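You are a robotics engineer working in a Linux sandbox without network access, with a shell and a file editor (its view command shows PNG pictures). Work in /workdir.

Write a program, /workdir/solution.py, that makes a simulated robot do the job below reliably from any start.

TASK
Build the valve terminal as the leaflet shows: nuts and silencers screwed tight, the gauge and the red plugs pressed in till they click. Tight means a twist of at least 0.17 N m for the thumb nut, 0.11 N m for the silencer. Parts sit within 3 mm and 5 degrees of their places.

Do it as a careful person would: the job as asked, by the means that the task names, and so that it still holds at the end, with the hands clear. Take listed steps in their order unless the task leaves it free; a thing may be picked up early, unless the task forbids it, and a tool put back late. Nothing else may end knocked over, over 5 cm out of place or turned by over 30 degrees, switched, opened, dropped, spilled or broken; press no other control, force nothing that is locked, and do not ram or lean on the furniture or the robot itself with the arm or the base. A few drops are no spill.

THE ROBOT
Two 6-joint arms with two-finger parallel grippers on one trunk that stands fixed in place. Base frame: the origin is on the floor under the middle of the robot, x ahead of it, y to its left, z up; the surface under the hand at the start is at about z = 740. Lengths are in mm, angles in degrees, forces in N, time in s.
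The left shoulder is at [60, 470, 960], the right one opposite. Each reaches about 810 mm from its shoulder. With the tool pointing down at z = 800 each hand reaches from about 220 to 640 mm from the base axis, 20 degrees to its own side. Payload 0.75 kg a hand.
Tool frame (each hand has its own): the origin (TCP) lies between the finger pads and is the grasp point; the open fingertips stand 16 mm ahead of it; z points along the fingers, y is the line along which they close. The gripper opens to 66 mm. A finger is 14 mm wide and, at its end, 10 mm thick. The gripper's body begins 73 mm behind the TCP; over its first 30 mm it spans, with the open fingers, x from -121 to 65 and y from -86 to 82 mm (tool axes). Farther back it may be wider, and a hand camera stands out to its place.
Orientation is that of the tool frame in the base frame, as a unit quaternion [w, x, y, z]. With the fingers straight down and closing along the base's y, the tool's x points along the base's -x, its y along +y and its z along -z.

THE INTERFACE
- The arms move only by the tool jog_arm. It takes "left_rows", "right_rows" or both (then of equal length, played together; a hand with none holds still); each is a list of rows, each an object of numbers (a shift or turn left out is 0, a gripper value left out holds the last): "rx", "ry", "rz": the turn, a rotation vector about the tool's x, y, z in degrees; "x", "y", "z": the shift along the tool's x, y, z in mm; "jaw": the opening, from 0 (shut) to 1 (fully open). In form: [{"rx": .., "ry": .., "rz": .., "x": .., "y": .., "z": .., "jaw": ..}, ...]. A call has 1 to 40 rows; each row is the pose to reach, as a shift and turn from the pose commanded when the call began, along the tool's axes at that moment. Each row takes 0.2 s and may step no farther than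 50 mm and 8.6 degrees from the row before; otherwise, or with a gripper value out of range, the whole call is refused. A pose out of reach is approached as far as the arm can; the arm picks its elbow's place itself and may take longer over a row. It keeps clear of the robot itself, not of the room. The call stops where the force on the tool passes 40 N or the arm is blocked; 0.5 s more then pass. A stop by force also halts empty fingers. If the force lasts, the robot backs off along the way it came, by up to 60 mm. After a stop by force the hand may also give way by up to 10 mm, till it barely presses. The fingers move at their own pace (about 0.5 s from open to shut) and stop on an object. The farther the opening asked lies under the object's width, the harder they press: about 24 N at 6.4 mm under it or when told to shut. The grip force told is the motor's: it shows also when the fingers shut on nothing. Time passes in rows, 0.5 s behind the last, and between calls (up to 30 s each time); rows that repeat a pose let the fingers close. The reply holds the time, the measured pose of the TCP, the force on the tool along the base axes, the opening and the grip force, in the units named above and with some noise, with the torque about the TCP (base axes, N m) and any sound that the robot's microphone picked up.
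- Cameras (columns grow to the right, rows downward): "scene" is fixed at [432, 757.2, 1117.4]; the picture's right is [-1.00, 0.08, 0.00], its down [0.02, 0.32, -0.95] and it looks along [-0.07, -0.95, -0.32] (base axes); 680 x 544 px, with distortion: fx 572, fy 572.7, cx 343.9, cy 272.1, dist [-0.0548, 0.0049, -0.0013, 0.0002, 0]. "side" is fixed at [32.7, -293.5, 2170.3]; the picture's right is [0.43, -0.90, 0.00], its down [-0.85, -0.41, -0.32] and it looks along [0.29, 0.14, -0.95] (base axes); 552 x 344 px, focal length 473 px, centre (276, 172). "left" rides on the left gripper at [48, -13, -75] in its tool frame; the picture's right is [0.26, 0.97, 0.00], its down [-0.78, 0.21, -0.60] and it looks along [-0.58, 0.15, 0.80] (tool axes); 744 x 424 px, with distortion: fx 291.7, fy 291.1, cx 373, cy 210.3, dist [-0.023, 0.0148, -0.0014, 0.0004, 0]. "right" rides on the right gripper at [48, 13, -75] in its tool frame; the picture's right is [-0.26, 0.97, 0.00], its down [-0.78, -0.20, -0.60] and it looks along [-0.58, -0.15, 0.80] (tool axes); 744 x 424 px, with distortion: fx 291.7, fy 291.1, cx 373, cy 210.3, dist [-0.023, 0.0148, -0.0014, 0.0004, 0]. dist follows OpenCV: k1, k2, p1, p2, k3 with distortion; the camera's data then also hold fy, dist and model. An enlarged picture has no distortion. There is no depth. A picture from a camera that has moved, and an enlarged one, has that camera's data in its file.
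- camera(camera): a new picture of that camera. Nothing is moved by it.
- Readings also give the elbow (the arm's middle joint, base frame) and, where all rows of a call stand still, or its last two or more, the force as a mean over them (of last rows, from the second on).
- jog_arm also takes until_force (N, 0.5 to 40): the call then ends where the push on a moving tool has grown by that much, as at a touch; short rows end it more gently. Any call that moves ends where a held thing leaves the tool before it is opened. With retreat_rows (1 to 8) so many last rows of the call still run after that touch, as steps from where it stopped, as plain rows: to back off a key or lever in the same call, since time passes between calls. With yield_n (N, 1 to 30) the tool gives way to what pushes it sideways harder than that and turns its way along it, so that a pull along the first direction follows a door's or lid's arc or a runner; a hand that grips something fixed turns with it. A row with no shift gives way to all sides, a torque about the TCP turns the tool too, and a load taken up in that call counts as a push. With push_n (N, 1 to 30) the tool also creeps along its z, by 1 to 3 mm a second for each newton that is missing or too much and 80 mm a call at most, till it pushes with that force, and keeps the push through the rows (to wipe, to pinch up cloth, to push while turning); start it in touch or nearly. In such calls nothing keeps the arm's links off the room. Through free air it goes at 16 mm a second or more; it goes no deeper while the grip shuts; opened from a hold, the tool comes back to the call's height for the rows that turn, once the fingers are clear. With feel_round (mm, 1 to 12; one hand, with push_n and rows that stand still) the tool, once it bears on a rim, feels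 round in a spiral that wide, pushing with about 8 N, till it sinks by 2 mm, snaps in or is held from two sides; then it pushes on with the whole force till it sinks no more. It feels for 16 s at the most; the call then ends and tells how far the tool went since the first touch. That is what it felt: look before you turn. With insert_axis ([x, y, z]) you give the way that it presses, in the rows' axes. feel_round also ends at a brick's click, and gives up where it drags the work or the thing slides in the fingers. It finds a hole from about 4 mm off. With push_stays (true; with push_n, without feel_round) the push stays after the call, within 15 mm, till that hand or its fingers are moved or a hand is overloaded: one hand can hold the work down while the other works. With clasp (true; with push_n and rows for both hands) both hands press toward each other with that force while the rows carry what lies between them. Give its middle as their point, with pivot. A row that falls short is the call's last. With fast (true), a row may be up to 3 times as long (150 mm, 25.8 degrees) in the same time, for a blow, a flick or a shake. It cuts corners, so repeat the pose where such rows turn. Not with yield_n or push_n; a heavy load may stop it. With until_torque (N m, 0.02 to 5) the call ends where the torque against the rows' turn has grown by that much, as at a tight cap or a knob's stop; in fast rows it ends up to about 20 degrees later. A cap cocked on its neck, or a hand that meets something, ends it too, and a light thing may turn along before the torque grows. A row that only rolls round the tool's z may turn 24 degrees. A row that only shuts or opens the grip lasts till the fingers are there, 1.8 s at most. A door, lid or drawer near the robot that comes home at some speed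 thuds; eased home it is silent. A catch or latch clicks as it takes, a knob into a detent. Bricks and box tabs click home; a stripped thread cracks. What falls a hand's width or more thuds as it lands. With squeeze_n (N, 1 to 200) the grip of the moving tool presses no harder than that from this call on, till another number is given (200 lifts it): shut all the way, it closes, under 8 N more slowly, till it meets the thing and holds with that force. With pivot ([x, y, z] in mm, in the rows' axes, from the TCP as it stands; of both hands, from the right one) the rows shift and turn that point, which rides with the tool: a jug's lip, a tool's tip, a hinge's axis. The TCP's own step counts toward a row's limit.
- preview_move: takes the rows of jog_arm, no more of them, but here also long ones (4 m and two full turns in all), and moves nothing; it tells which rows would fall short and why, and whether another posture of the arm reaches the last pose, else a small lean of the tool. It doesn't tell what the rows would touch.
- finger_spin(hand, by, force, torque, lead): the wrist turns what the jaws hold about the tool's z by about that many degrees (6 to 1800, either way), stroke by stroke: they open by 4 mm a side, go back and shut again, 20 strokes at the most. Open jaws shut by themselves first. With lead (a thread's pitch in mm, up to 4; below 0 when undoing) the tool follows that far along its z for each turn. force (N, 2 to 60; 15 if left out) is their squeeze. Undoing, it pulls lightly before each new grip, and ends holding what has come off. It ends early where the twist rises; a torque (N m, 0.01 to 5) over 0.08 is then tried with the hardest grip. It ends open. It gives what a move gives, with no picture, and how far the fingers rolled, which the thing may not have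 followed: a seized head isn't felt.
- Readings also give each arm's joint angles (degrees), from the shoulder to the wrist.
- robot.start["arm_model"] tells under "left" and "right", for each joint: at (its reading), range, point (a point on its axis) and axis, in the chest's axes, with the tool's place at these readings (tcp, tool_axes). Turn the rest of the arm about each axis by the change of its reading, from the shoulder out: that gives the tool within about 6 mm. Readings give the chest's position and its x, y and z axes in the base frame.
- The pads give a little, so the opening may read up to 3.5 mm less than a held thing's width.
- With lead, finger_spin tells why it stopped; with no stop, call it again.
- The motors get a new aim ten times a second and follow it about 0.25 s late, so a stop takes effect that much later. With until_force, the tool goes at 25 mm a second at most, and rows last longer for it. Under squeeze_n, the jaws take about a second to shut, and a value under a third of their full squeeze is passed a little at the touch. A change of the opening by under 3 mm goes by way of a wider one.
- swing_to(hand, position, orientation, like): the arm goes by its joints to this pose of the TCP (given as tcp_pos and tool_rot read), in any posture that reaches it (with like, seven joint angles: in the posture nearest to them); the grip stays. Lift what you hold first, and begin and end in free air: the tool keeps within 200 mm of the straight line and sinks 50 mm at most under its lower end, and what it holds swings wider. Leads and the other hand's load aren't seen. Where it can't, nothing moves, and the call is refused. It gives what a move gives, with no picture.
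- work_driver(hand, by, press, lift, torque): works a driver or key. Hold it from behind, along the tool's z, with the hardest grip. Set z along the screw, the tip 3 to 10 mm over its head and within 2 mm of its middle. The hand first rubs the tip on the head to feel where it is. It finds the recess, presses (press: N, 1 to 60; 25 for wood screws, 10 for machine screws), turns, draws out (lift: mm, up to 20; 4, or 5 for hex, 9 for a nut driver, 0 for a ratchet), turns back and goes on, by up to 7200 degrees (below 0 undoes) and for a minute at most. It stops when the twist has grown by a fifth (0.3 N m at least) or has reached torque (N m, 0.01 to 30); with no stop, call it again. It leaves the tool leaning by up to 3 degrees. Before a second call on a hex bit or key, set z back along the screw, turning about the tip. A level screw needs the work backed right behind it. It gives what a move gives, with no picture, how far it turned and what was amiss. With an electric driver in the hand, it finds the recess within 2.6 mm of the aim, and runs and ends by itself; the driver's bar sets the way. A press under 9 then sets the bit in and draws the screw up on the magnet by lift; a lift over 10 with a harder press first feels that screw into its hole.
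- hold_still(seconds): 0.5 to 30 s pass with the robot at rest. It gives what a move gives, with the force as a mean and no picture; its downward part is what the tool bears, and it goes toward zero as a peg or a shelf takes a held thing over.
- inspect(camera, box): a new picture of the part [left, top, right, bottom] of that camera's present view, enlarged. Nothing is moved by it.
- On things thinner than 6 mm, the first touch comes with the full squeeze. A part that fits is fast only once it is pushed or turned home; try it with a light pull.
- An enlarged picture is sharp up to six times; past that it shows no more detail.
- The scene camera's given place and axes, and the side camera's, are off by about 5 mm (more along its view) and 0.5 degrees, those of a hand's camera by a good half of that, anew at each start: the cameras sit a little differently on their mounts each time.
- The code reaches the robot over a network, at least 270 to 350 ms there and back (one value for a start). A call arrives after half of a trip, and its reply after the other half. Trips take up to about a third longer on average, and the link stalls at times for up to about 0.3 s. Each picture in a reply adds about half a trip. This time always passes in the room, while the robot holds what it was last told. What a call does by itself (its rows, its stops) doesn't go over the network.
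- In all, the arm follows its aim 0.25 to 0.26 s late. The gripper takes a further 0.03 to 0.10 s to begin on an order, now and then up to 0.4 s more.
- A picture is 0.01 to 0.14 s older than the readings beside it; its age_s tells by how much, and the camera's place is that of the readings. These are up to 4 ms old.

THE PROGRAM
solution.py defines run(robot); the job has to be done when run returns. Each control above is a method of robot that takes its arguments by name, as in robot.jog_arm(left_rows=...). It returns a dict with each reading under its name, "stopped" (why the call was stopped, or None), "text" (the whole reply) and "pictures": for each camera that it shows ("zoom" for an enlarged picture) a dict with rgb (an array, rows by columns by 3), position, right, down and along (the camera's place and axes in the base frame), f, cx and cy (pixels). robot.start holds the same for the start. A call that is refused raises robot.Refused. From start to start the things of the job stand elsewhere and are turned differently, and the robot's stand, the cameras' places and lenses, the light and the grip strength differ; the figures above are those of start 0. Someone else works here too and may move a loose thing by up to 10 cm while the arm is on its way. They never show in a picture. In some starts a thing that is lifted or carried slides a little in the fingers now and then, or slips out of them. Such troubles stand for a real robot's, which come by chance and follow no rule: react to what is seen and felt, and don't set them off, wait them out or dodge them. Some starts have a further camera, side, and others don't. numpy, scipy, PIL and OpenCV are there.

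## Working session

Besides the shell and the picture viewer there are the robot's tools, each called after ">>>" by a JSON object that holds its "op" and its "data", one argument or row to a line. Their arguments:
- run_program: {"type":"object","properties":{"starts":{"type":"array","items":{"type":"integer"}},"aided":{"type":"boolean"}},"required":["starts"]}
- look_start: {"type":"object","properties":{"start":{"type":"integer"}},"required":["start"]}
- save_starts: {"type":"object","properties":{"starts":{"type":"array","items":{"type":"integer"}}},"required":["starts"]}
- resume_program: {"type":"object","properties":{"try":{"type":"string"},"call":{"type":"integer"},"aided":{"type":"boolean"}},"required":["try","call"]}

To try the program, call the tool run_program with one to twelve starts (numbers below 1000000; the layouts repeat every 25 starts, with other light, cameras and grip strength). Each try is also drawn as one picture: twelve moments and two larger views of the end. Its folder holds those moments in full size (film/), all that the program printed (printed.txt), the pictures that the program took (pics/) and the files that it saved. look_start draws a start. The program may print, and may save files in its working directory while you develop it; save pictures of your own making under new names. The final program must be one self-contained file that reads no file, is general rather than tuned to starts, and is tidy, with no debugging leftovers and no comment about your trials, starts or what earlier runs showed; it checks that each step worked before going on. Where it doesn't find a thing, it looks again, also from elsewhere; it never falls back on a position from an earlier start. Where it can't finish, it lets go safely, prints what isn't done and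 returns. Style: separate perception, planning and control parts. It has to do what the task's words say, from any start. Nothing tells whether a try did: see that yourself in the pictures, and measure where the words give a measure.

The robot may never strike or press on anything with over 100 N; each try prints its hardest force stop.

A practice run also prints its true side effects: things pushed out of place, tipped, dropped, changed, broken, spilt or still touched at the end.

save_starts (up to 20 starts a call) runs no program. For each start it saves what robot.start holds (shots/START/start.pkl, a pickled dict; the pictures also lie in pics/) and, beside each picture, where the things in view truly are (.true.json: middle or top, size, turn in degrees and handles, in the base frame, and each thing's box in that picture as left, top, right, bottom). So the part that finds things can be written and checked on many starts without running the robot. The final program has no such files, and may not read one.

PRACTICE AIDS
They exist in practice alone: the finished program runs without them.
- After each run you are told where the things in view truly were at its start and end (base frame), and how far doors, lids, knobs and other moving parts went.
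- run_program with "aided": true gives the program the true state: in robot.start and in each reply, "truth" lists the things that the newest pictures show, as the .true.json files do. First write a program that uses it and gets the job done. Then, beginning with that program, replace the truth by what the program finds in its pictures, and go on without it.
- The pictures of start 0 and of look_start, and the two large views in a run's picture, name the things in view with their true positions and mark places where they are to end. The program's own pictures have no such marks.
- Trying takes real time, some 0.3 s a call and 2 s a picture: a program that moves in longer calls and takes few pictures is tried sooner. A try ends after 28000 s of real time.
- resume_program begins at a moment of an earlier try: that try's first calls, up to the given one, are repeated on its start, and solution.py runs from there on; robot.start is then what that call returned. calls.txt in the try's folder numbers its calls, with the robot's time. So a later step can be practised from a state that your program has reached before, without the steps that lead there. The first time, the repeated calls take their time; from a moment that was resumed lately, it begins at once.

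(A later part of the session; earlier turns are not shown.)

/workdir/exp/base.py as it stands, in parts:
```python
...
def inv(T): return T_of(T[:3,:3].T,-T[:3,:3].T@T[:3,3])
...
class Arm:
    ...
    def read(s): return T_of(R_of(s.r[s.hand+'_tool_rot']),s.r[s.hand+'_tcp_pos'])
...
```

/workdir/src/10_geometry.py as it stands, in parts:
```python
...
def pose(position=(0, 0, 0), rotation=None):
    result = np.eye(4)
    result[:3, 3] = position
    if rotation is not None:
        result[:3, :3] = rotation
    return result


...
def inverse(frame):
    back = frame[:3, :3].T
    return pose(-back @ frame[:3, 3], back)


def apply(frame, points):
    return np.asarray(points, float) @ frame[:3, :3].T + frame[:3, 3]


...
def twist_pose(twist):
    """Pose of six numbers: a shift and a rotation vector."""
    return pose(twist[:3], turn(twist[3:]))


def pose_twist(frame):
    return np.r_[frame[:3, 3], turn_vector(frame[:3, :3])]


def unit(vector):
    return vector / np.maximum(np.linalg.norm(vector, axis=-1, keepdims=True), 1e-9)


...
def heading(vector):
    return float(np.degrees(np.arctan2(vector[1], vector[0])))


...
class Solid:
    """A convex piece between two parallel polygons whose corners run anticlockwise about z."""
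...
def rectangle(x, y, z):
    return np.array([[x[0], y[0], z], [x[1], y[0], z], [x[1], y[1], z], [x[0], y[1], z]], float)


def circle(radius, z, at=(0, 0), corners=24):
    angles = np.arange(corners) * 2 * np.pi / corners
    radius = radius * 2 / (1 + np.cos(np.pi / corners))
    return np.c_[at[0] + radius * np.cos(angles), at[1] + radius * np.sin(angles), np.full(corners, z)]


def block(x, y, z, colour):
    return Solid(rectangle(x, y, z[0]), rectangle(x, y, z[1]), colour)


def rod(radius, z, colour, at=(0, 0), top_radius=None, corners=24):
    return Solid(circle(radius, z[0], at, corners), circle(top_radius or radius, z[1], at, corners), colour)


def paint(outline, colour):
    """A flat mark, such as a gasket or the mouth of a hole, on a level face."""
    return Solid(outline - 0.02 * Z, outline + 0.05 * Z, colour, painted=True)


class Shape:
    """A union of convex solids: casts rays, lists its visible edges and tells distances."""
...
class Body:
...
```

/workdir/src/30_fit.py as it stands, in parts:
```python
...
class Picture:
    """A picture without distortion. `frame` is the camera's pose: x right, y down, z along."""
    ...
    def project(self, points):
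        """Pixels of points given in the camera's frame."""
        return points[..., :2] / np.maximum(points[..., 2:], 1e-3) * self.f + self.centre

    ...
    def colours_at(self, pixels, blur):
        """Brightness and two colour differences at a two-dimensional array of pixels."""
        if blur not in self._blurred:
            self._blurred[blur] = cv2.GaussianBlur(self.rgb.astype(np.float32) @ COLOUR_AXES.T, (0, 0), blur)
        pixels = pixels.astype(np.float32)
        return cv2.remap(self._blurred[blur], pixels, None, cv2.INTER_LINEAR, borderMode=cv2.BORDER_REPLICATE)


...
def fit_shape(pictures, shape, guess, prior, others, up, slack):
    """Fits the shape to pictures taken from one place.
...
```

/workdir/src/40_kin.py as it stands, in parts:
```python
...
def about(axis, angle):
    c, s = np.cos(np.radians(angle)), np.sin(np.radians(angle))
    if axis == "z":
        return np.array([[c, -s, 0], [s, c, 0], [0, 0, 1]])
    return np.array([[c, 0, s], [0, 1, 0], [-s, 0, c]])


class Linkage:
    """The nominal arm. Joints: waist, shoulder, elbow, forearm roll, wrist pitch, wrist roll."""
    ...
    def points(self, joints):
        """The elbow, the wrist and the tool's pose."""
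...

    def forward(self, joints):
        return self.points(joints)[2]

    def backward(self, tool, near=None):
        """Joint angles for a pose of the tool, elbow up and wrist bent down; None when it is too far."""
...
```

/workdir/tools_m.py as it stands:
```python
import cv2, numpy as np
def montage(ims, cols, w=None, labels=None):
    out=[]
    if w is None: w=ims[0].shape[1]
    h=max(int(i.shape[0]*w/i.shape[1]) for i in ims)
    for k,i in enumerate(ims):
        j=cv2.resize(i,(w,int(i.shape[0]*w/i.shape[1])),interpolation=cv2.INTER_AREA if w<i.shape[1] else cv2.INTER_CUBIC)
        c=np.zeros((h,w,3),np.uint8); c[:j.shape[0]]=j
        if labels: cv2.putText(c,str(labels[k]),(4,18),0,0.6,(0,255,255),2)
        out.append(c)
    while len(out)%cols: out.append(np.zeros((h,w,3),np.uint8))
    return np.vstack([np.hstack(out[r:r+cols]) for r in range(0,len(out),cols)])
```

View /workdir/tmp/a.png

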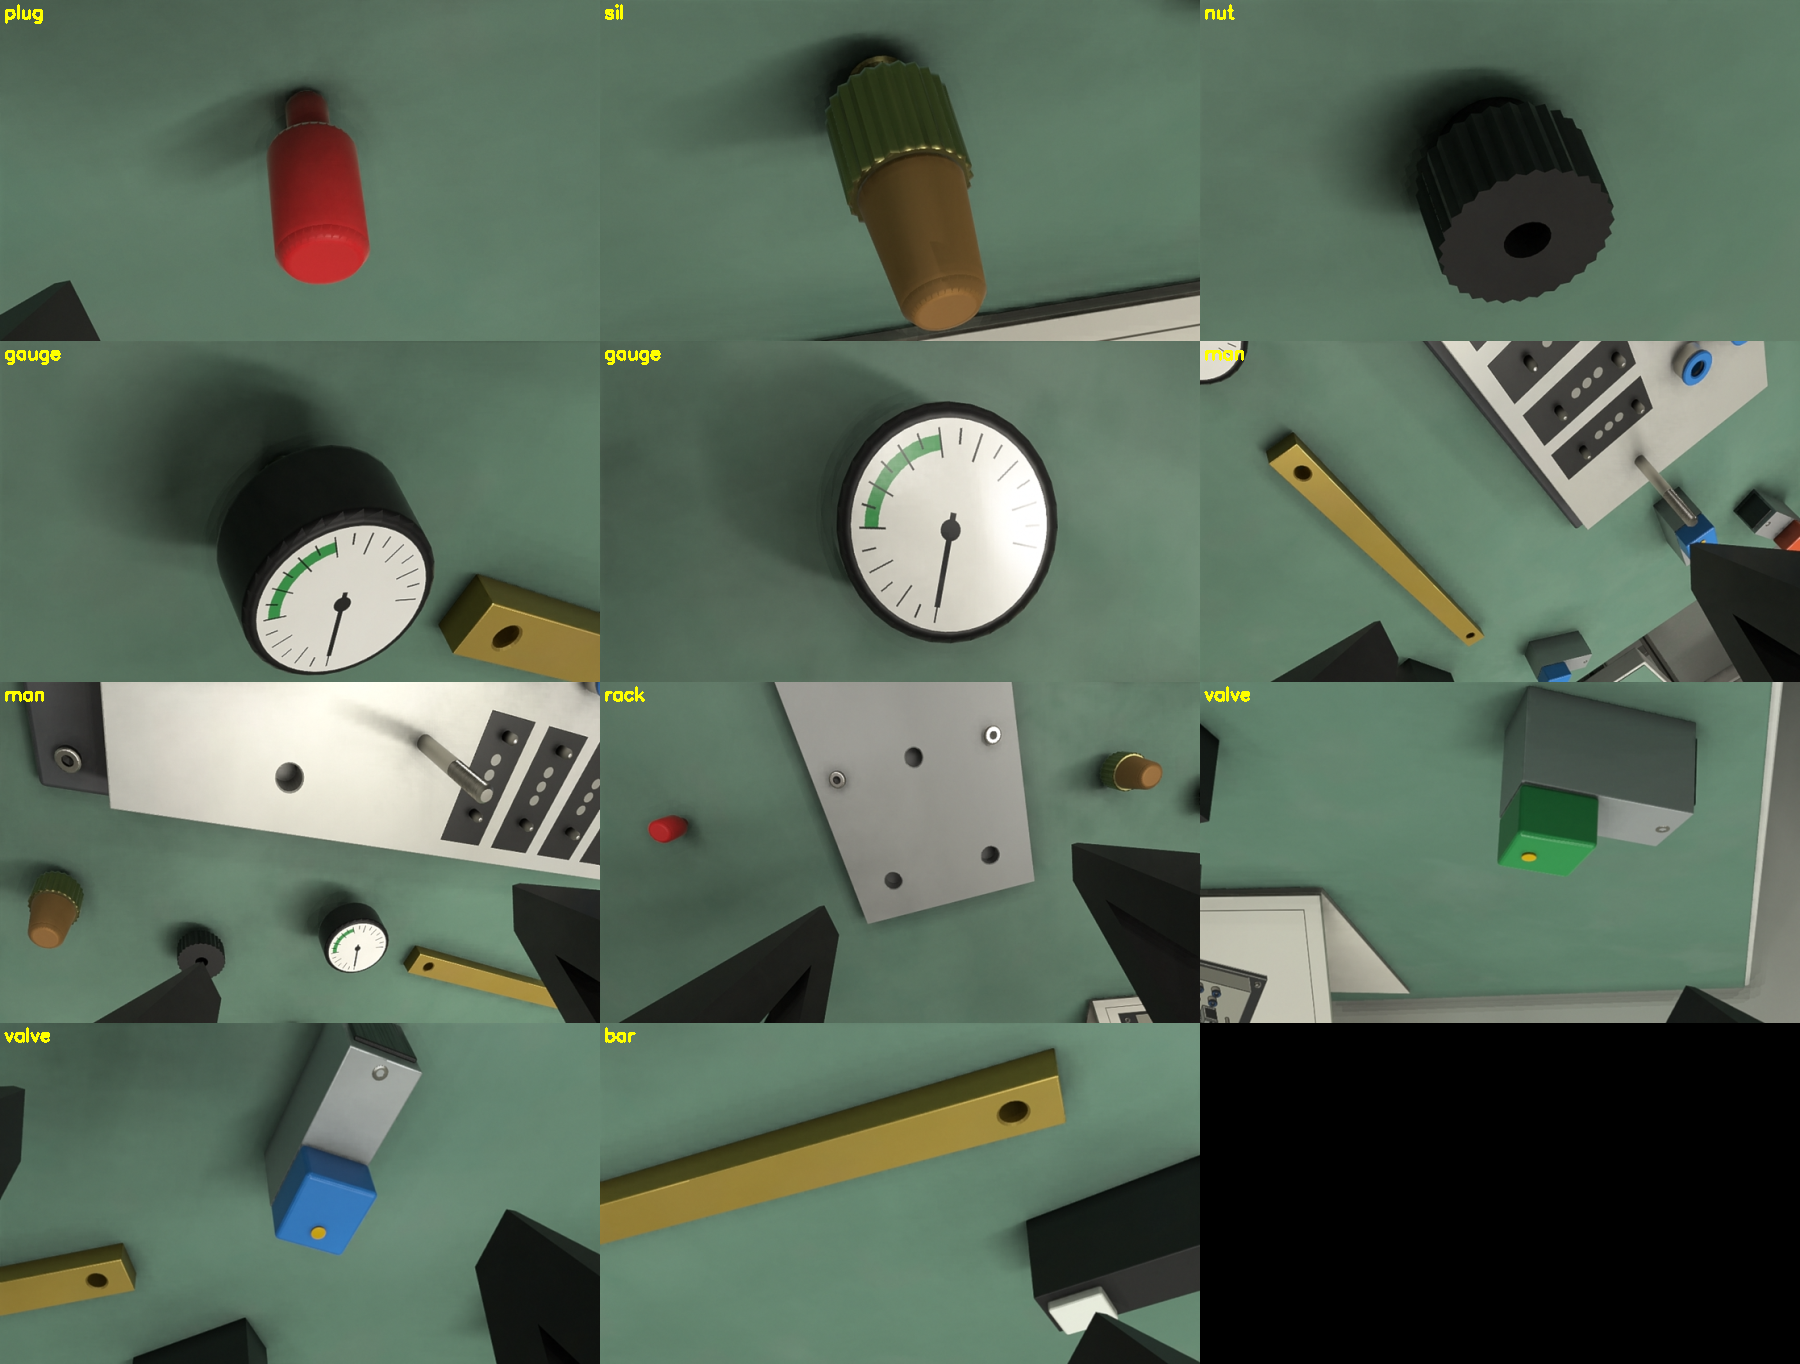

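```bash
cd /workdir && cat > src/20_parts.py <<'EOF'


# ======================================================================================
# The things of the job. A part's origin is the middle of its foot; z is up when it stands.
# ======================================================================================

TABLE_TOP = 740.0
MANIFOLD_HEIGHT = 36.0
STATIONS = (56.0, 28.0, 0.0, -28.0, -56.0)
PORTS = (-47.0, -71.0)
PORT_TOP = 10.0
PIN_TOP = 7.5
STUDS = ((-10.0, 90.0), (-10.0, -90.0))
STUD_TOP = 53.5
EXHAUSTS = ((12.0, -140.0), (-66.0, -140.0))
GAUGE_PORT = (-27.0, -180.0)

MAT, ALUMINIUM, STEEL, GREY = (92, 128, 105), (185, 185, 178), (150, 150, 140), (150, 155, 158)
DARK, BLACK, WHITE, HOLE = (62, 62, 62), (42, 42, 42), (215, 215, 205), (85, 85, 80)
BLUE, GREEN, ORANGE, RED = (55, 115, 195), (55, 155, 75), (215, 85, 45), (195, 40, 42)
BRASS, OLIVE, BRONZE, YELLOW = (165, 135, 55), (85, 100, 40), (160, 110, 55), (210, 165, 40)


def manifold_shape():
    """The origin lies on the top face at the middle station; the ports are on the side of -x."""
    solids = [block((-84, 34), (-204, 110), (-30, 0), ALUMINIUM),
              block((-90, 42), (-233, 139), (-MANIFOLD_HEIGHT, -30), DARK)]
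    for y in STATIONS:
        solids.append(paint(rectangle((-26, 26), (y - 10.5, y + 10.5), 0), DARK))
        solids += [paint(circle(2.2, 0.05, (x, y), 12), STEEL) for x in (2, -4, -10)]
        solids += [rod(2, (0, PIN_TOP), HOLE, (x, y), 1.2, 12) for x in (-19, 12)]
        for x in PORTS:
            solids += [rod(6.8, (0, 8), ALUMINIUM, (x, y), corners=16), rod(7.2, (8, PORT_TOP), BLUE, (x, y)),
                       paint(circle(3.3, PORT_TOP, (x, y), 16), HOLE)]
    solids += [rod(3, (0, STUD_TOP), STEEL, at, corners=16) for at in STUDS]
    solids += [paint(circle(5.2, 0, at), HOLE) for at in EXHAUSTS]
    return Shape(solids + [paint(circle(4.4, 0, GAUGE_PORT), HOLE)])


def valve_shape(colour):
    return Shape([block((-27, 27), (-11, 11), (0, 30), GREY), block((3.8, 27), (-10.7, 10.7), (30, 45.3), colour),
                  block((-27.6, -27), (-10, 10), (3, 25.7), BLACK), paint(circle(2, 45.3, (20.7, 0), 12), YELLOW)])


def finger_solids(opening):
    """Both fingers in the tool's frame, from their tips back to the gripper's body."""
    sections = [(16.6, 5.2, 0.4, 2.3), (-24, 17.4, 3.5, 19), (-34, 25, 5, 25), (-60, 30, 7, 27)]
    solids = []
    for side in (1, -1):
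        rings = [rectangle((-half, half), sorted([side * (opening / 2 + inner), side * (opening / 2 + outer)]), z)
                 for z, half, inner, outer in sections]
        solids += [Solid(back, front, BLACK) for front, back in zip(rings, rings[1:])]
    return solids


MANIFOLD = manifold_shape()
TABLE = Shape([block((-2000, 2000), (-2000, 2000), (-20, 0), MAT)])
SHAPES = {
    "blue valve": valve_shape(BLUE),
    "green valve": valve_shape(GREEN),
    "orange valve": valve_shape(ORANGE),
    "blanking block": Shape([block((-27, 27), (-11, 11), (0, 30), BLACK),
                             block((8.2, 24.2), (-8.1, 8.1), (30, 33.4), WHITE)]),
    "clamp bar": Shape([block((-8, 8), (-102, 102), (0, 10), BRASS)]
                       + [paint(circle(3.7, 10, (0, y)), (70, 55, 25)) for y in (90, -90)]),
    "thumb nut": Shape([rod(9.4, (0, 4), BLACK), rod(12.2, (4, 18.3), BLACK),
                        paint(circle(3.3, 18.3, corners=16), (8, 8, 8))]),
    "silencer": Shape([rod(4.9, (0, 7.6), OLIVE), rod(9.8, (7.6, 22.5), OLIVE),
                       rod(8.5, (22.5, 43.2), BRONZE, top_radius=6.3), rod(6.3, (43.2, 45), BRONZE, top_radius=4.7)]),
    "gauge": Shape([rod(3.7, (0, 8), OLIVE), rod(6.4, (8, 17), OLIVE), rod(17.9, (17, 34.8), BLACK, corners=32),
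                    paint(circle(15.9, 34.8, corners=32), WHITE)]),
    "red plug": Shape([rod(2.8, (0, 8.8), RED), rod(6.15, (8.8, 25.8), RED), rod(6.15, (25.8, 27.3), RED, top_radius=4.7)]),
}
EOF
python3 - <<'EOF'
import re
p='/workdir/src/10_geometry.py'
s=open(p).read()
s=s.replace('''def unit(vector):''','''def adjoint(frame):
    """Turns a small twist in `frame` into the same motion in the frame that it is given in."""
    result = np.kron(np.eye(2), frame[:3, :3])
    result[:3, 3:] = np.radians(np.cross(frame[:3, 3], frame[:3, :3].T).T)
    return result


def spread(*deviations):
    return np.diag(np.square(deviations))


def unit(vector):''')
open(p,'w').write(s)
p='/workdir/src/40_kin.py'
s=open(p).read()
s=s.replace('''    def forward(self, joints):''','''    def twists(self, joints):
        """How one degree of each joint moves the tool: six columns of twists in the base frame."""
        q = joints * self.sense
        elbow, wrist, tool = self.points(joints)
        level = about("z", q[0])[:, 1]
        fore = about("z", q[0]) @ about("y", q[1] + q[2]) @ about("z", q[3])
        axes = np.array([Z, level, level, fore[:, 2], fore[:, 1], tool[:3, 2]]) * self.sense[:, None]
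        places = np.array([self.shoulder, self.shoulder, elbow, wrist, wrist, wrist])
        return np.c_[np.radians(np.cross(places, axes)), axes].T

    def forward(self, joints):''')
open(p,'w').write(s)
EOF
cat > src/42_calibration.py <<'EOF'


# ======================================================================================
# Perception: where the hands and their cameras truly are
# ======================================================================================

HANDS = ("left", "right")


def read_pose(reply, hand):
    w, x, y, z = reply[hand + "_tool_rot"]
    return pose(reply[hand + "_tcp_pos"], Rotation.from_quat([x, y, z, w]).as_matrix())


class Calibration:
    """Each joint's offset, each camera's shift on its mount and the manifold's pose, from sightings of the manifold."""

    ARM_DOUBT = (1.5, 1.5, 2.0, 4.0, 4.0, 4.0, 2.5, 2.5, 2.5, 0.3, 0.3, 0.3)
    MANIFOLD_DOUBT = (100.0, 100.0, 1.0, 0.1, 0.1, 20.0)
    MISFIT = spread(0.3, 0.3, 0.3, 0.12, 0.12, 0.1)

    def __init__(self, start):
        self.linkages = {hand: Linkage(hand, start) for hand in HANDS}
        self.nominal_mounts = {hand: inverse(read_pose(start, hand)) @ Picture(start["pictures"][hand]).frame
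                               for hand in HANDS}
        self.prior = spread(*(2 * self.ARM_DOUBT + self.MANIFOLD_DOUBT))
        self.covariance = self.prior
        self.values = np.zeros(30)
        self.first_fix = None
        self.sightings = []

    def offsets(self, hand):
        return self.values[12 * HANDS.index(hand):][:6]

    def mount(self, hand):
        return self.nominal_mounts[hand] @ twist_pose(self.values[12 * HANDS.index(hand) + 6:][:6])

    def tool(self, hand, joints):
        return self.linkages[hand].forward(joints + self.offsets(hand))

    def camera(self, hand, joints):
        return self.tool(hand, joints) @ self.mount(hand)

    def joints_of_picture(self, hand, picture, near):
        return self.linkages[hand].backward(picture.frame @ inverse(self.nominal_mounts[hand]), near)

    @property
    def manifold(self):
        return self.first_fix @ twist_pose(self.values[24:])

    def _predict(self, hand, joints):
        """The manifold's pose in the camera's frame, and how each value moves it in its own frame."""
        seen = inverse(self.camera(hand, joints)) @ self.manifold
        jacobian = np.zeros((6, 30))
        first = 12 * HANDS.index(hand)
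        twists = self.linkages[hand].twists(joints + self.offsets(hand))
        jacobian[:, first:first + 6] = -adjoint(inverse(self.manifold)) @ twists
        jacobian[:, first + 6:first + 12] = -adjoint(inverse(seen))
        jacobian[:, 24:] = np.eye(6)
        return seen, jacobian

    def expect(self, hand, joints):
        """The manifold's pose in the camera's frame, with its covariance."""
        seen, jacobian = self._predict(hand, joints)
        return seen, jacobian @ self.covariance @ jacobian.T + 4 * self.MISFIT

    def learn(self, hand, joints, fit):
        if self.first_fix is None:
            placed = self.camera(hand, joints) @ fit.frame
            self.first_fix = pose([*placed[:2, 3], TABLE_TOP + MANIFOLD_HEIGHT], about("z", heading(placed[:, 0])))
        weight = np.linalg.inv(np.linalg.inv(fit.information + 1e-6 * np.eye(6)) + self.MISFIT)
        self.sightings.append((hand, joints, fit.frame, weight))
        for _ in range(4):
            information = np.linalg.inv(self.prior)
            pull = -information @ self.values
            for hand, joints, frame, weight in self.sightings:
                seen, jacobian = self._predict(hand, joints)
                miss = pose_twist(inverse(seen) @ frame)
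                if len(self.sightings) > 8:
                    weight = weight / (1 + miss @ weight @ miss / 30)
                information += jacobian.T @ weight @ jacobian
                pull += jacobian.T @ weight @ miss
            self.covariance = np.linalg.inv(information)
            step = self.covariance @ pull
            self.values = self.values + step
            if np.abs(step).max() < 0.2:
                break


def onto_level(picture, camera, pixels, height):
    """Where the rays through the pixels meet the level plane at that height."""
    rays = picture.rays(np.asarray(pixels, float)) @ camera[:3, :3].T
    return camera[:3, 3] + rays * ((height - camera[2, 3]) / np.minimum(rays[..., 2:], -1e-3))


def find_port_grid(picture, camera):
    """The manifold's pose in the camera's frame, from the two rows of blue ports; None when they don't show."""
    rgb = picture.rgb.astype(np.float32) + 8
    blue = (rgb[..., 2] > 1.45 * rgb[..., 0]) & (rgb[..., 2] > 1.12 * rgb[..., 1]) & (rgb[..., 2] > 60)
    _, _, stats, _ = cv2.connectedComponentsWithStats(blue.astype(np.uint8))
    stats = stats[1:][(stats[1:, 4] > 15) & (stats[1:, 4] < 2500)]
    pixels = stats[:, :2] + (stats[:, 2:4] - 1) / 2
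    spots = onto_level(picture, camera, pixels, TABLE_TOP + MANIFOLD_HEIGHT + PORT_TOP) @ [1, 1j, 0]
    ports = np.array([[x, y, PORT_TOP - 0.5] for x in PORTS for y in STATIONS])
    gaskets = np.array([[[x, y + 6, 0] for x in (-12, 4, 20) for y in STATIONS]])
    grid = ports @ [1, 1j, 0]
    lens = np.array([[picture.f, 0, picture.centre[0]], [0, picture.f, picture.centre[1]], [0, 0, 1]])
    best, darkest = None, np.inf
    for a, b in itertools.permutations(spots, 2):
        scale = (b - a) / (grid[4] - grid[0])
        misses = np.abs((a + scale * (grid - grid[0]))[:, None] - spots)
        met = misses.min(1) < 6
        if not 0.7 < abs(scale) < 1.4 or met.sum() < 9:
            continue
        guess = inverse(camera) @ pose([0, 0, TABLE_TOP + MANIFOLD_HEIGHT], about("z", np.degrees(np.angle(scale))))
        guess[:3, 3] = apply(inverse(camera), [a.real, a.imag, TABLE_TOP + MANIFOLD_HEIGHT]) - guess[:3, :3] @ ports[0]
        vector, shift = cv2.solvePnPRefineLM(ports[met], pixels[misses.argmin(1)[met]], lens, None,
                                             cv2.Rodrigues(guess[:3, :3])[0], guess[:3, 3:].copy())
        frame = pose(shift[:, 0], cv2.Rodrigues(vector)[0])
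        brightness = np.mean(picture.colours_at(picture.project(apply(frame, gaskets)), 1)[..., 0])
        beside = np.mean(picture.colours_at(picture.project(apply(frame, gaskets + [0, 8, 0])), 0.5)[..., 0])
        if brightness / beside < min(darkest, 0.9):
            best, darkest = frame, brightness / beside
    return best
EOF
cat > tmp/b2.py <<'EOF'
import pickle,time,glob
for f in sorted(glob.glob('src/[1-4]*.py')): exec(open(f).read())
np.set_printoptions(precision=2,suppress=True,linewidth=200)
st=pickle.load(open('shots/0/start.pkl','rb'))
C=Calibration(st)
log=pickle.load(open('runs/005_start0/log.pkl','rb'))
def load(e):
    p=dict(e['p']); p['rgb']=cv2.imdecode(p['png'],1)[:,:,::-1]; return Picture(p)
FING=Shape(finger_solids(66))
for e in log:
    if e['kind']!='pic' or e['tag']!='cal': continue
    h=e['hand']; P=load(e); q=C.joints_of_picture(h,P,np.delete(e['r'][h+'_joint angles'],2))
    cam=C.camera(h,q); t=time.time()
    g=find_port_grid(P,cam)
    if not any(s[0]==h for s in C.sightings):
        if g is None: print('none'); continue
        guess,prior,slack=g,spread(4,4,6,4,4,2),5
    else:
        guess,prior=C.expect(h,q); slack=3*np.sqrt(prior[0,0]+prior[1,1])
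    others=[Body(FING,inverse(C.mount(h))),Body(TABLE,guess@pose([0,0,-36]))]
    F=fit_shape([P],MANIFOLD,guess,prior,others,cam[2,:3],slack)
    print(h,round(F.support,2),F.samples,round(slack,1),pose_twist(inverse(guess)@F.frame),None if g is None else pose_twist(inverse(g)@F.frame),round(time.time()-t,2))
    if F.support>0.6: C.learn(h,q,F)
print(C.values.reshape(5,6)); print(np.sqrt(np.diag(C.covariance)).reshape(5,6)); print(pose_twist(C.manifold))
EOF
./py tmp/b2.py
```

```text
none
none
none
right 0.95 836 5 [ 0.22 -0.24 -0.33 -0.26  0.34 -0.09] [ 0.22 -0.24 -0.33 -0.26  0.34 -0.09] 0.33
right 0.97 897 17.5 [ 1.58 -2.25 -1.33  0.01 -0.14 -0.1 ] None 0.45
right 0.99 1045 4.3 [-0.21  0.31 -0.26  0.03  0.1  -0.02] [-0.06 -0.13  0.62 -0.1  -0.34  0.05] 0.33
right 0.99 942 6.3 [ 0.01  1.74 -0.    0.02  0.09  0.07] None 0.32
right 0.98 635 3.7 [-0.24  0.28  0.06 -0.02 -0.11  0.04] None 0.17
right 0.99 1042 3.5 [ 0.04 -0.2   0.02 -0.23 -0.07 -0.01] [ -0.89   1.53  16.9    0.89 -14.48   1.25] 0.41
right 0.99 1016 2.9 [ 0.3   0.14 -0.05 -0.07  0.06 -0.03] None 0.31
right 0.97 815 3.0 [ 0.33  0.47 -0.15 -0.04 -0.1  -0.04] [ 0.58 -3.8  11.68 -3.18 -4.05 -0.43] 0.42
right 0.99 477 3.0 [-0.16  0.03 -0.19 -0.11  0.03 -0.01] None 0.24
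right 0.98 1003 2.9 [ 0.26  0.08  0.05  0.05 -0.05  0.01] [ 0.05  0.97 -0.86  0.21 -0.02  0.  ] 0.39
right 0.97 1095 2.8 [-0.01  0.14  0.01  0.03 -0.09  0.01] [ 0.27  1.09 -0.49  0.23 -0.41 -0.03] 0.37
right 0.98 922 2.6 [ 0.16 -0.06 -0.02  0.   -0.12 -0.05] None 0.38
right 0.96 909 2.8 [ 0.11 -0.01  0.05 -0.   -0.04 -0.04] None 0.37
right 0.99 1047 2.6 [-0.1  -0.23  0.11 -0.09 -0.06  0.  ] [-0.34  1.76  8.45  2.55 -5.08  1.13] 0.4
right 0.97 1051 2.7 [-0.12  0.16 -0.01 -0.05 -0.03  0.02] None 0.32
none
none
none
none
none
none
none
none
none
none
none
none
none
none
none
none
none
none
[[ 0.    0.    0.    0.    0.    0.  ]
 [ 0.    0.    0.    0.    0.    0.  ]
 [-0.    0.08 -0.1  -0.95  0.2  -0.91]
 [-4.1  -1.1   1.3  -0.02  0.07  0.11]
 [-0.02 -1.65 -0.1  -0.03 -0.07  1.34]]
[[1.5  1.5  2.   4.   4.   4.  ]
 [2.5  2.5  2.5  0.3  0.3  0.3 ]
 [1.48 0.15 0.17 0.06 0.11 0.31]
 [0.37 0.45 0.48 0.07 0.19 0.24]
 [9.87 8.15 0.86 0.08 0.08 1.49]]
[375.97 -90.83 775.9   -0.03  -0.07  -0.28]
```

```bash
cd /workdir && cat > tmp/b3.py <<'EOF'
import pickle,cv2
from tools_m import *
log=[e for e in pickle.load(open('runs/005_start0/log.pkl','rb')) if e['kind']=='pic' and e['tag']=='cal']
ims=[cv2.imdecode(log[i]['p']['png'],1) for i in (0,1,2,4,18,19,20,22,24)]
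cv2.imwrite('tmp/a.png',montage(ims,3,500,(0,1,2,4,18,19,20,22,24)))
EOF
./py tmp/b3.py
```

```text
(no output)
```

View /workdir/tmp/a.png

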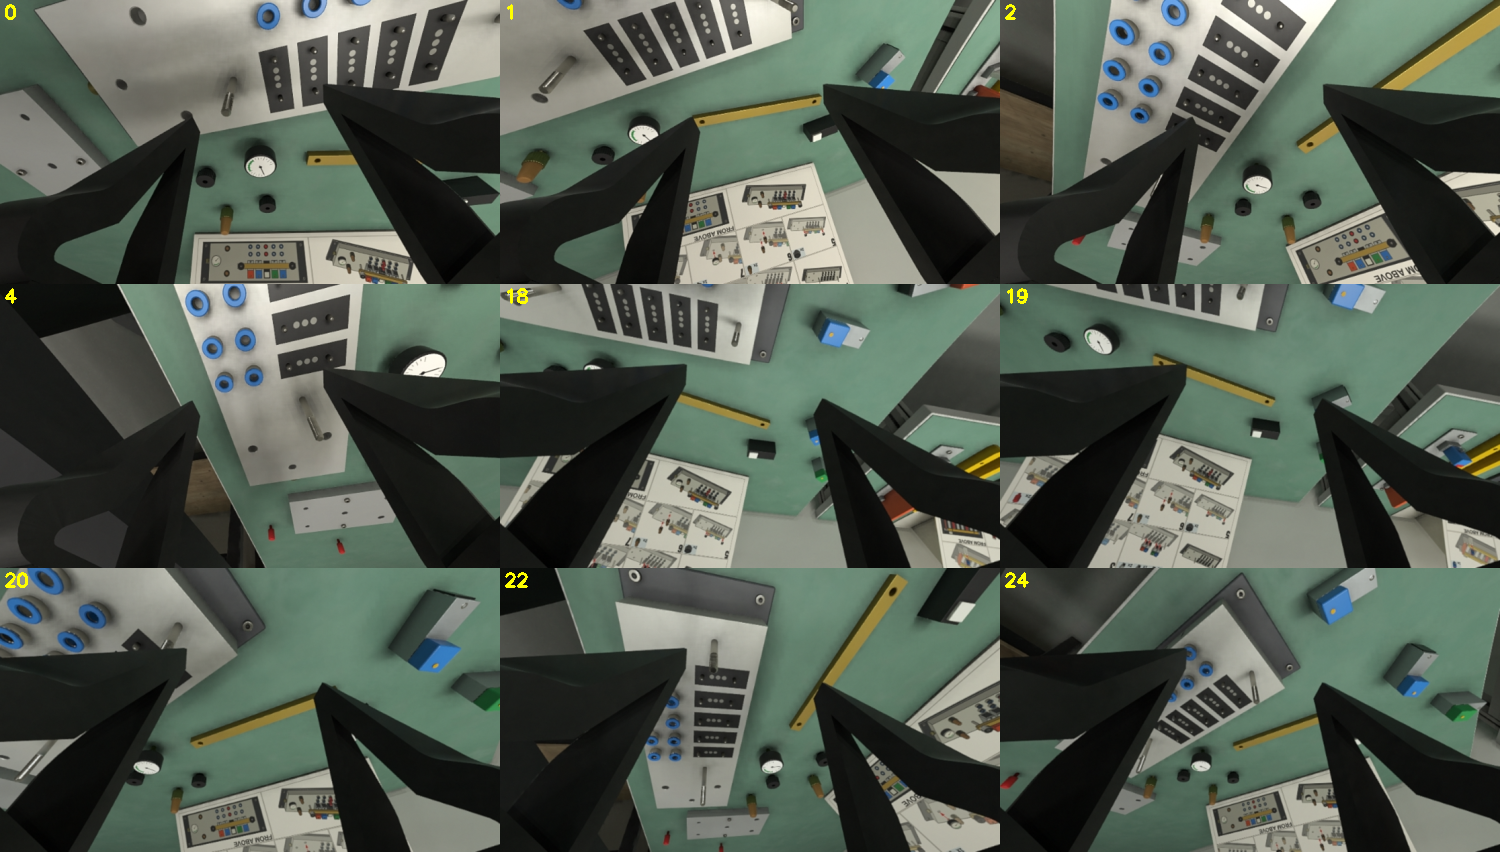

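```bash
cd /workdir && cat > tmp/b4.py <<'EOF'
import pickle,time,glob
for f in sorted(glob.glob('src/[1-4]*.py')): exec(open(f).read())
np.set_printoptions(precision=2,suppress=True,linewidth=200)
st=pickle.load(open('shots/0/start.pkl','rb'))
rows=[]
for run in('005','006'):
  for e in pickle.load(open(f'runs/{run}_start0/log.pkl','rb')):
    if e['kind']!='move' or e['r']['stopped']: continue
    h=e['hand']; K=Linkage(h,st); near=np.delete(e['r'][h+'_joint angles'],2)
    q=K.backward(read_pose(e['r'],h),near); c=K.backward(e['cmd'],near)
    if q is None or c is None or np.abs(q-c).max()>4: continue
    T=K.forward(q); J=K.twists(q); 
    Jv=J[:3]+np.radians(np.cross(J[3:].T,T[:3,3])).T   # mm per deg
    F=np.array(e['r'][h+'_force']); M=np.array(e['r'][h+'_wrist_torque'])
    tau=(Jv.T@F)*180/np.pi/1000+J[3:].T@M
    el,wr,_=K.points(q)
    rows.append(np.r_[q-c,tau,np.hypot(*(el-K.shoulder)[:2]),np.hypot(*(wr-K.shoulder)[:2]),np.hypot(*(T[:3,3]-K.shoulder)[:2]),h=='left'])
R=np.array(rows); print(len(R))
for j in range(6):
  for side in(0,1):
    r=R[R[:,-1]==side]
    A=np.c_[r[:,j],np.ones(len(r)),r[:,12:15]/100]
    x=np.linalg.lstsq(A,r[:,6+j],rcond=None)[0]; print(j,side,x,'res',np.std(A@x-r[:,6+j]).round(3),'range',np.percentile(r[:,j],[3,97]),np.percentile(r[:,6+j],[3,97]))
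EOF
./py tmp/b4.py
```

```text
53
0 0 [ 0.45  1.91  0.61 -0.38 -0.27] res 0.363 range [-0.39  0.33] [-0.58  0.9 ]
0 1 [ 0.54  2.65  1.23 -0.6  -0.47] res 0.336 range [-0.75  0.22] [-0.86  0.52]
1 0 [-0.58 -4.89 -3.45  3.19 -0.62] res 0.974 range [-0.67  1.34] [-1.34  2.17]
1 1 [-0.61 -8.43 -6.78  5.64 -0.76] res 1.932 range [-1.19  1.87] [-2.76  3.99]
2 0 [ 5.88 -4.39  6.47 -1.78  0.46] res 2.099 range [-0.91  0.7 ] [-4.79  6.02]
2 1 [  3.95 -27.05 -13.11  10.72   0.52] res 4.38 range [-1.15  1.01] [-6.21  7.53]
3 0 [ 0.22 -0.19 -0.26  0.03  0.11] res 0.126 range [-0.39  0.76] [-0.24  0.21]
3 1 [ 0.26 -0.61 -0.54  0.49 -0.13] res 0.136 range [-0.5   0.89] [-0.29  0.25]
4 0 [-2.08 -6.97  3.14 -0.04  0.61] res 1.74 range [-0.33  0.83] [-3.46  3.79]
4 1 [  0.79 -20.09 -12.42  11.11  -1.57] res 3.554 range [-0.74  0.89] [-4.42  5.69]
5 0 [ 0.04 -0.09 -0.12  0.12 -0.05] res 0.034 range [-1.    0.54] [-0.09  0.04]
5 1 [-0.01 -0.05 -0.17  0.07  0.01] res 0.049 range [-0.45  0.55] [-0.09  0.1 ]
```

```bash
cd /workdir && cat > tmp/b4.py <<'EOF'
import pickle,time,glob
for f in sorted(glob.glob('src/[1-4]*.py')): exec(open(f).read())
np.set_printoptions(precision=2,suppress=True,linewidth=200)
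st=pickle.load(open('shots/0/start.pkl','rb'))
for s in(0,3):
  L=pickle.load(open(f'runs/007_start{s}/log.pkl','rb'))
  for h in HANDS:
    K=Linkage(h,st); E=[];F=[]
    for hand,tag,qc,qt,q,qr,f,t in L:
        if hand==h and tag=='ramp': E.append(q-qc);F.append(f); q0=q
    E=np.array(E);F=np.array(F)
    T=K.forward(q0); J=K.twists(q0); Jv=J[:3]+np.radians(np.cross(J[3:].T,T[:3,3])).T
    el,wr,_=K.points(q0); Jw=J[:3]+np.radians(np.cross(J[3:].T,wr)).T
    tau=F@Jw[:,:3]*180/np.pi/1000
    print(s,h)
    for i in range(0,len(E),3): print('  ',E[i],F[i],tau[i])
  break
EOF
./py tmp/b4.py
```

```text
0 left
   [-0.08  0.19  0.94 -0.06 -0.21  0.17] [-16.5  11.3   0. ] [-0.08 -2.05  2.05]
   [-0.01  0.36  0.84 -0.3  -0.38 -0.13] [-17.3  12.2  -0.1] [-0.23 -2.12  2.2 ]
   [-0.15  0.08  1.12 -0.01 -0.43 -0.32] [-16.9  12.1   0.4] [-0.3  -2.33  2.02]
   [ 0.11  0.87  0.26  0.1   0.13 -0.03] [-8.8  5.3  0.6] [ 0.27 -1.36  0.88]
   [ 0.02  1.81 -0.52  0.38  0.44  0.02] [ 5.8 -4.4 -1.2] [ 0.21  1.36 -0.41]
   [ 0.15  2.62 -0.3   0.16  0.28 -0.03] [ 19.6 -12.9  -2.2] [-0.13  3.52 -1.79]
   [ 0.15  2.95 -0.27  0.26  0.21  0.4 ] [ 17.1 -12.   -3.6] [ 0.2   3.97 -1.13]
   [ 0.15  2.97 -0.51  0.11  0.41  0.26] [ 18.2 -11.8  -3.6] [-0.19  4.05 -1.21]
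   [-0.06  2.47  0.18 -0.02  0.01  0.04] [11.2 -6.9 -3.1] [-0.27  2.92 -0.48]
   [-0.04  1.53  1.06 -0.41 -0.37  0.06] [-6.7  4.7 -4.8] [-0.08  1.6   2.19]
   [-0.15  0.59  1.04  0.07 -0.23 -0.33] [-14.4   9.2  -2.3] [ 0.21 -0.58  2.4 ]
   [-0.13 -0.03  0.91 -0.21  0.05 -0.11] [-17.   12.1  -0.9] [-0.27 -1.68  2.4 ]
   [-0.13  0.1   0.9  -0.34 -0.1  -0.06] [-16.1  11.3   0.6] [-0.19 -2.32  1.85]
   [-0.05 -0.12  1.2  -0.34 -0.25 -0.09] [-10.7   8.4   3.2] [-0.5  -3.02  0.49]
0 right
   [-0.03  0.18  1.02 -0.19 -0.16 -0.26] [ -9.8 -13.6   1.8] [-0.56 -2.6   0.87]
   [-0.08  0.27  0.95 -0.38 -0.19 -0.02] [-10.  -12.   -0.3] [ 0.07 -1.37  1.38]
   [-0.15  0.06  1.33  0.   -0.54 -0.09] [-13.1 -16.7  -0.4] [-0.24 -1.86  1.88]
   [ 0.23  0.68  0.49  0.07 -0.06  0.22] [ -9.9 -11.2  -0.2] [ 0.3  -1.35  1.3 ]
   [0.29 1.57 0.07 0.09 0.23 0.47] [ 9.8 12.5  2.2] [ 0.18  0.38 -1.95]
   [ 0.19  2.51 -0.04  0.24  0.22  0.01] [14.5 19.3 -1.1] [ 0.54  2.95 -1.68]
   [ 0.21  2.72 -0.09  0.19  0.19  0.26] [15.7 18.9 -1.5] [-0.09  3.21 -1.61]
   [0.12 2.62 0.14 0.3  0.   0.25] [13.3 17.  -2.3] [ 0.26  3.34 -1.13]
   [ 0.12  2.51  0.06  0.01  0.06 -0.11] [10.4 11.9 -2.9] [-0.27  3.1  -0.48]
   [-0.14  1.5   1.1  -0.06 -0.56  0.05] [ 3.9  3.5 -1.8] [-0.43  1.47  0.09]
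   [-0.1   0.62  1.05 -0.23 -0.18  0.03] [ -9.2 -13.   -0.9] [-0.6  -1.07  1.58]
   [-0.21  0.31  0.84 -0.03 -0.26 -0.19] [-14.3 -17.4  -1.6] [ 0.02 -1.35  2.33]
   [-0.14  0.1   1.27 -0.29 -0.47 -0.15] [ -9.5 -12.4   1.5] [-0.27 -2.33  0.86]
   [-0.24  0.39  0.93 -0.02 -0.16 -0.41] [-14.3 -18.1  -1.2] [-0.22 -1.61  2.26]
```

```bash
cd /workdir && cat > tmp/b4.py <<'EOF'
import pickle,time,glob
for f in sorted(glob.glob('src/[1-4]*.py')): exec(open(f).read())
np.set_printoptions(precision=2,suppress=True,linewidth=200)
st=pickle.load(open('shots/0/start.pkl','rb'))
for mode in('all6','first3','full','wrist'):
 for s in(0,3,7):
  L=pickle.load(open(f'runs/007_start{s}/log.pkl','rb'))
  A=[];b=[]
  for hand,tag,qc,qt,q,qr,f,t in L:
    K=Linkage(hand,st); T=K.forward(q); J=K.twists(q); Jv=(J[:3]+np.radians(np.cross(J[3:].T,T[:3,3])).T)*180/np.pi/1000
    if mode=='all6': P=np.linalg.pinv(Jv.T)
    elif mode=='first3': P=np.c_[np.linalg.inv(Jv[:,:3].T),np.zeros((3,3))]
    elif mode=='full': P=np.linalg.inv(np.r_[Jv,J[3:]].T)[:3]
    else:
        Jw=(J[:3]+np.radians(np.cross(J[3:].T,K.points(q)[1])).T)*180/np.pi/1000;P=np.c_[np.linalg.inv(Jw[:,:3].T),np.zeros((3,3))]
    A.append(np.c_[P*(q-qc),P[:,1:3]*(hand=='left'),P[:,1:3]*(hand=='right')]);b.append(f)
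  A=np.concatenate(A);b=np.concatenate(b); x=np.linalg.lstsq(A,b,rcond=None)[0]
  print(mode,s,x,np.std((A@x-b).reshape(-1,3),axis=0))
EOF
./py tmp/b4.py
```

```text
all6 0 [ 0.99  1.93 15.32  2.51 10.3   0.   -2.   -5.77 -2.42 -6.78] [5.12 4.47 2.58]
all6 3 [ 1.4   2.03 16.73  2.6  14.33  0.   -2.03 -5.89 -2.6  -6.58] [5.32 4.99 3.49]
all6 7 [ 1.38  2.34 16.74  2.56  8.7   0.   -2.39 -6.89 -2.89 -6.31] [5.67 5.34 2.4 ]
first3 0 [ 1.31  0.83  5.37 -0.   -0.    0.   -0.2  -1.61 -0.42 -2.27] [5.94 5.24 4.01]
first3 3 [ 1.63  1.85  4.2  -0.    0.    0.   -1.19 -0.61 -1.3  -1.11] [6.72 6.44 5.08]
first3 7 [ 1.6   1.28  5.54 -0.    0.   -0.   -0.82 -1.94 -1.18 -1.93] [5.75 5.56 4.13]
full 0 [ 0.56  2.35  2.55 10.91 -2.45  0.6  -2.41 -0.57 -2.47 -0.83] [4.29 3.85 2.21]
full 3 [ 2.13  3.    2.1  -1.1  -2.95 -0.36 -3.19 -0.13 -3.11 -0.21] [4.49 4.31 2.94]
full 7 [ 1.52  3.14  1.25  7.98  0.88  0.08 -3.37 -0.21 -3.87 -0.29] [4.25 3.96 1.99]
wrist 0 [ 1.42  2.68  1.74  0.    0.    0.   -2.95 -0.29 -3.11 -0.6 ] [4.49 4.1  1.89]
wrist 3 [ 1.75  3.44  1.14 -0.    0.    0.   -3.88  0.23 -4.01  0.02] [4.77 4.61 2.7 ]
wrist 7 [ 1.75  3.03  1.6  -0.   -0.   -0.   -3.19 -0.34 -3.67 -0.4 ] [4.24 3.94 2.12]
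```

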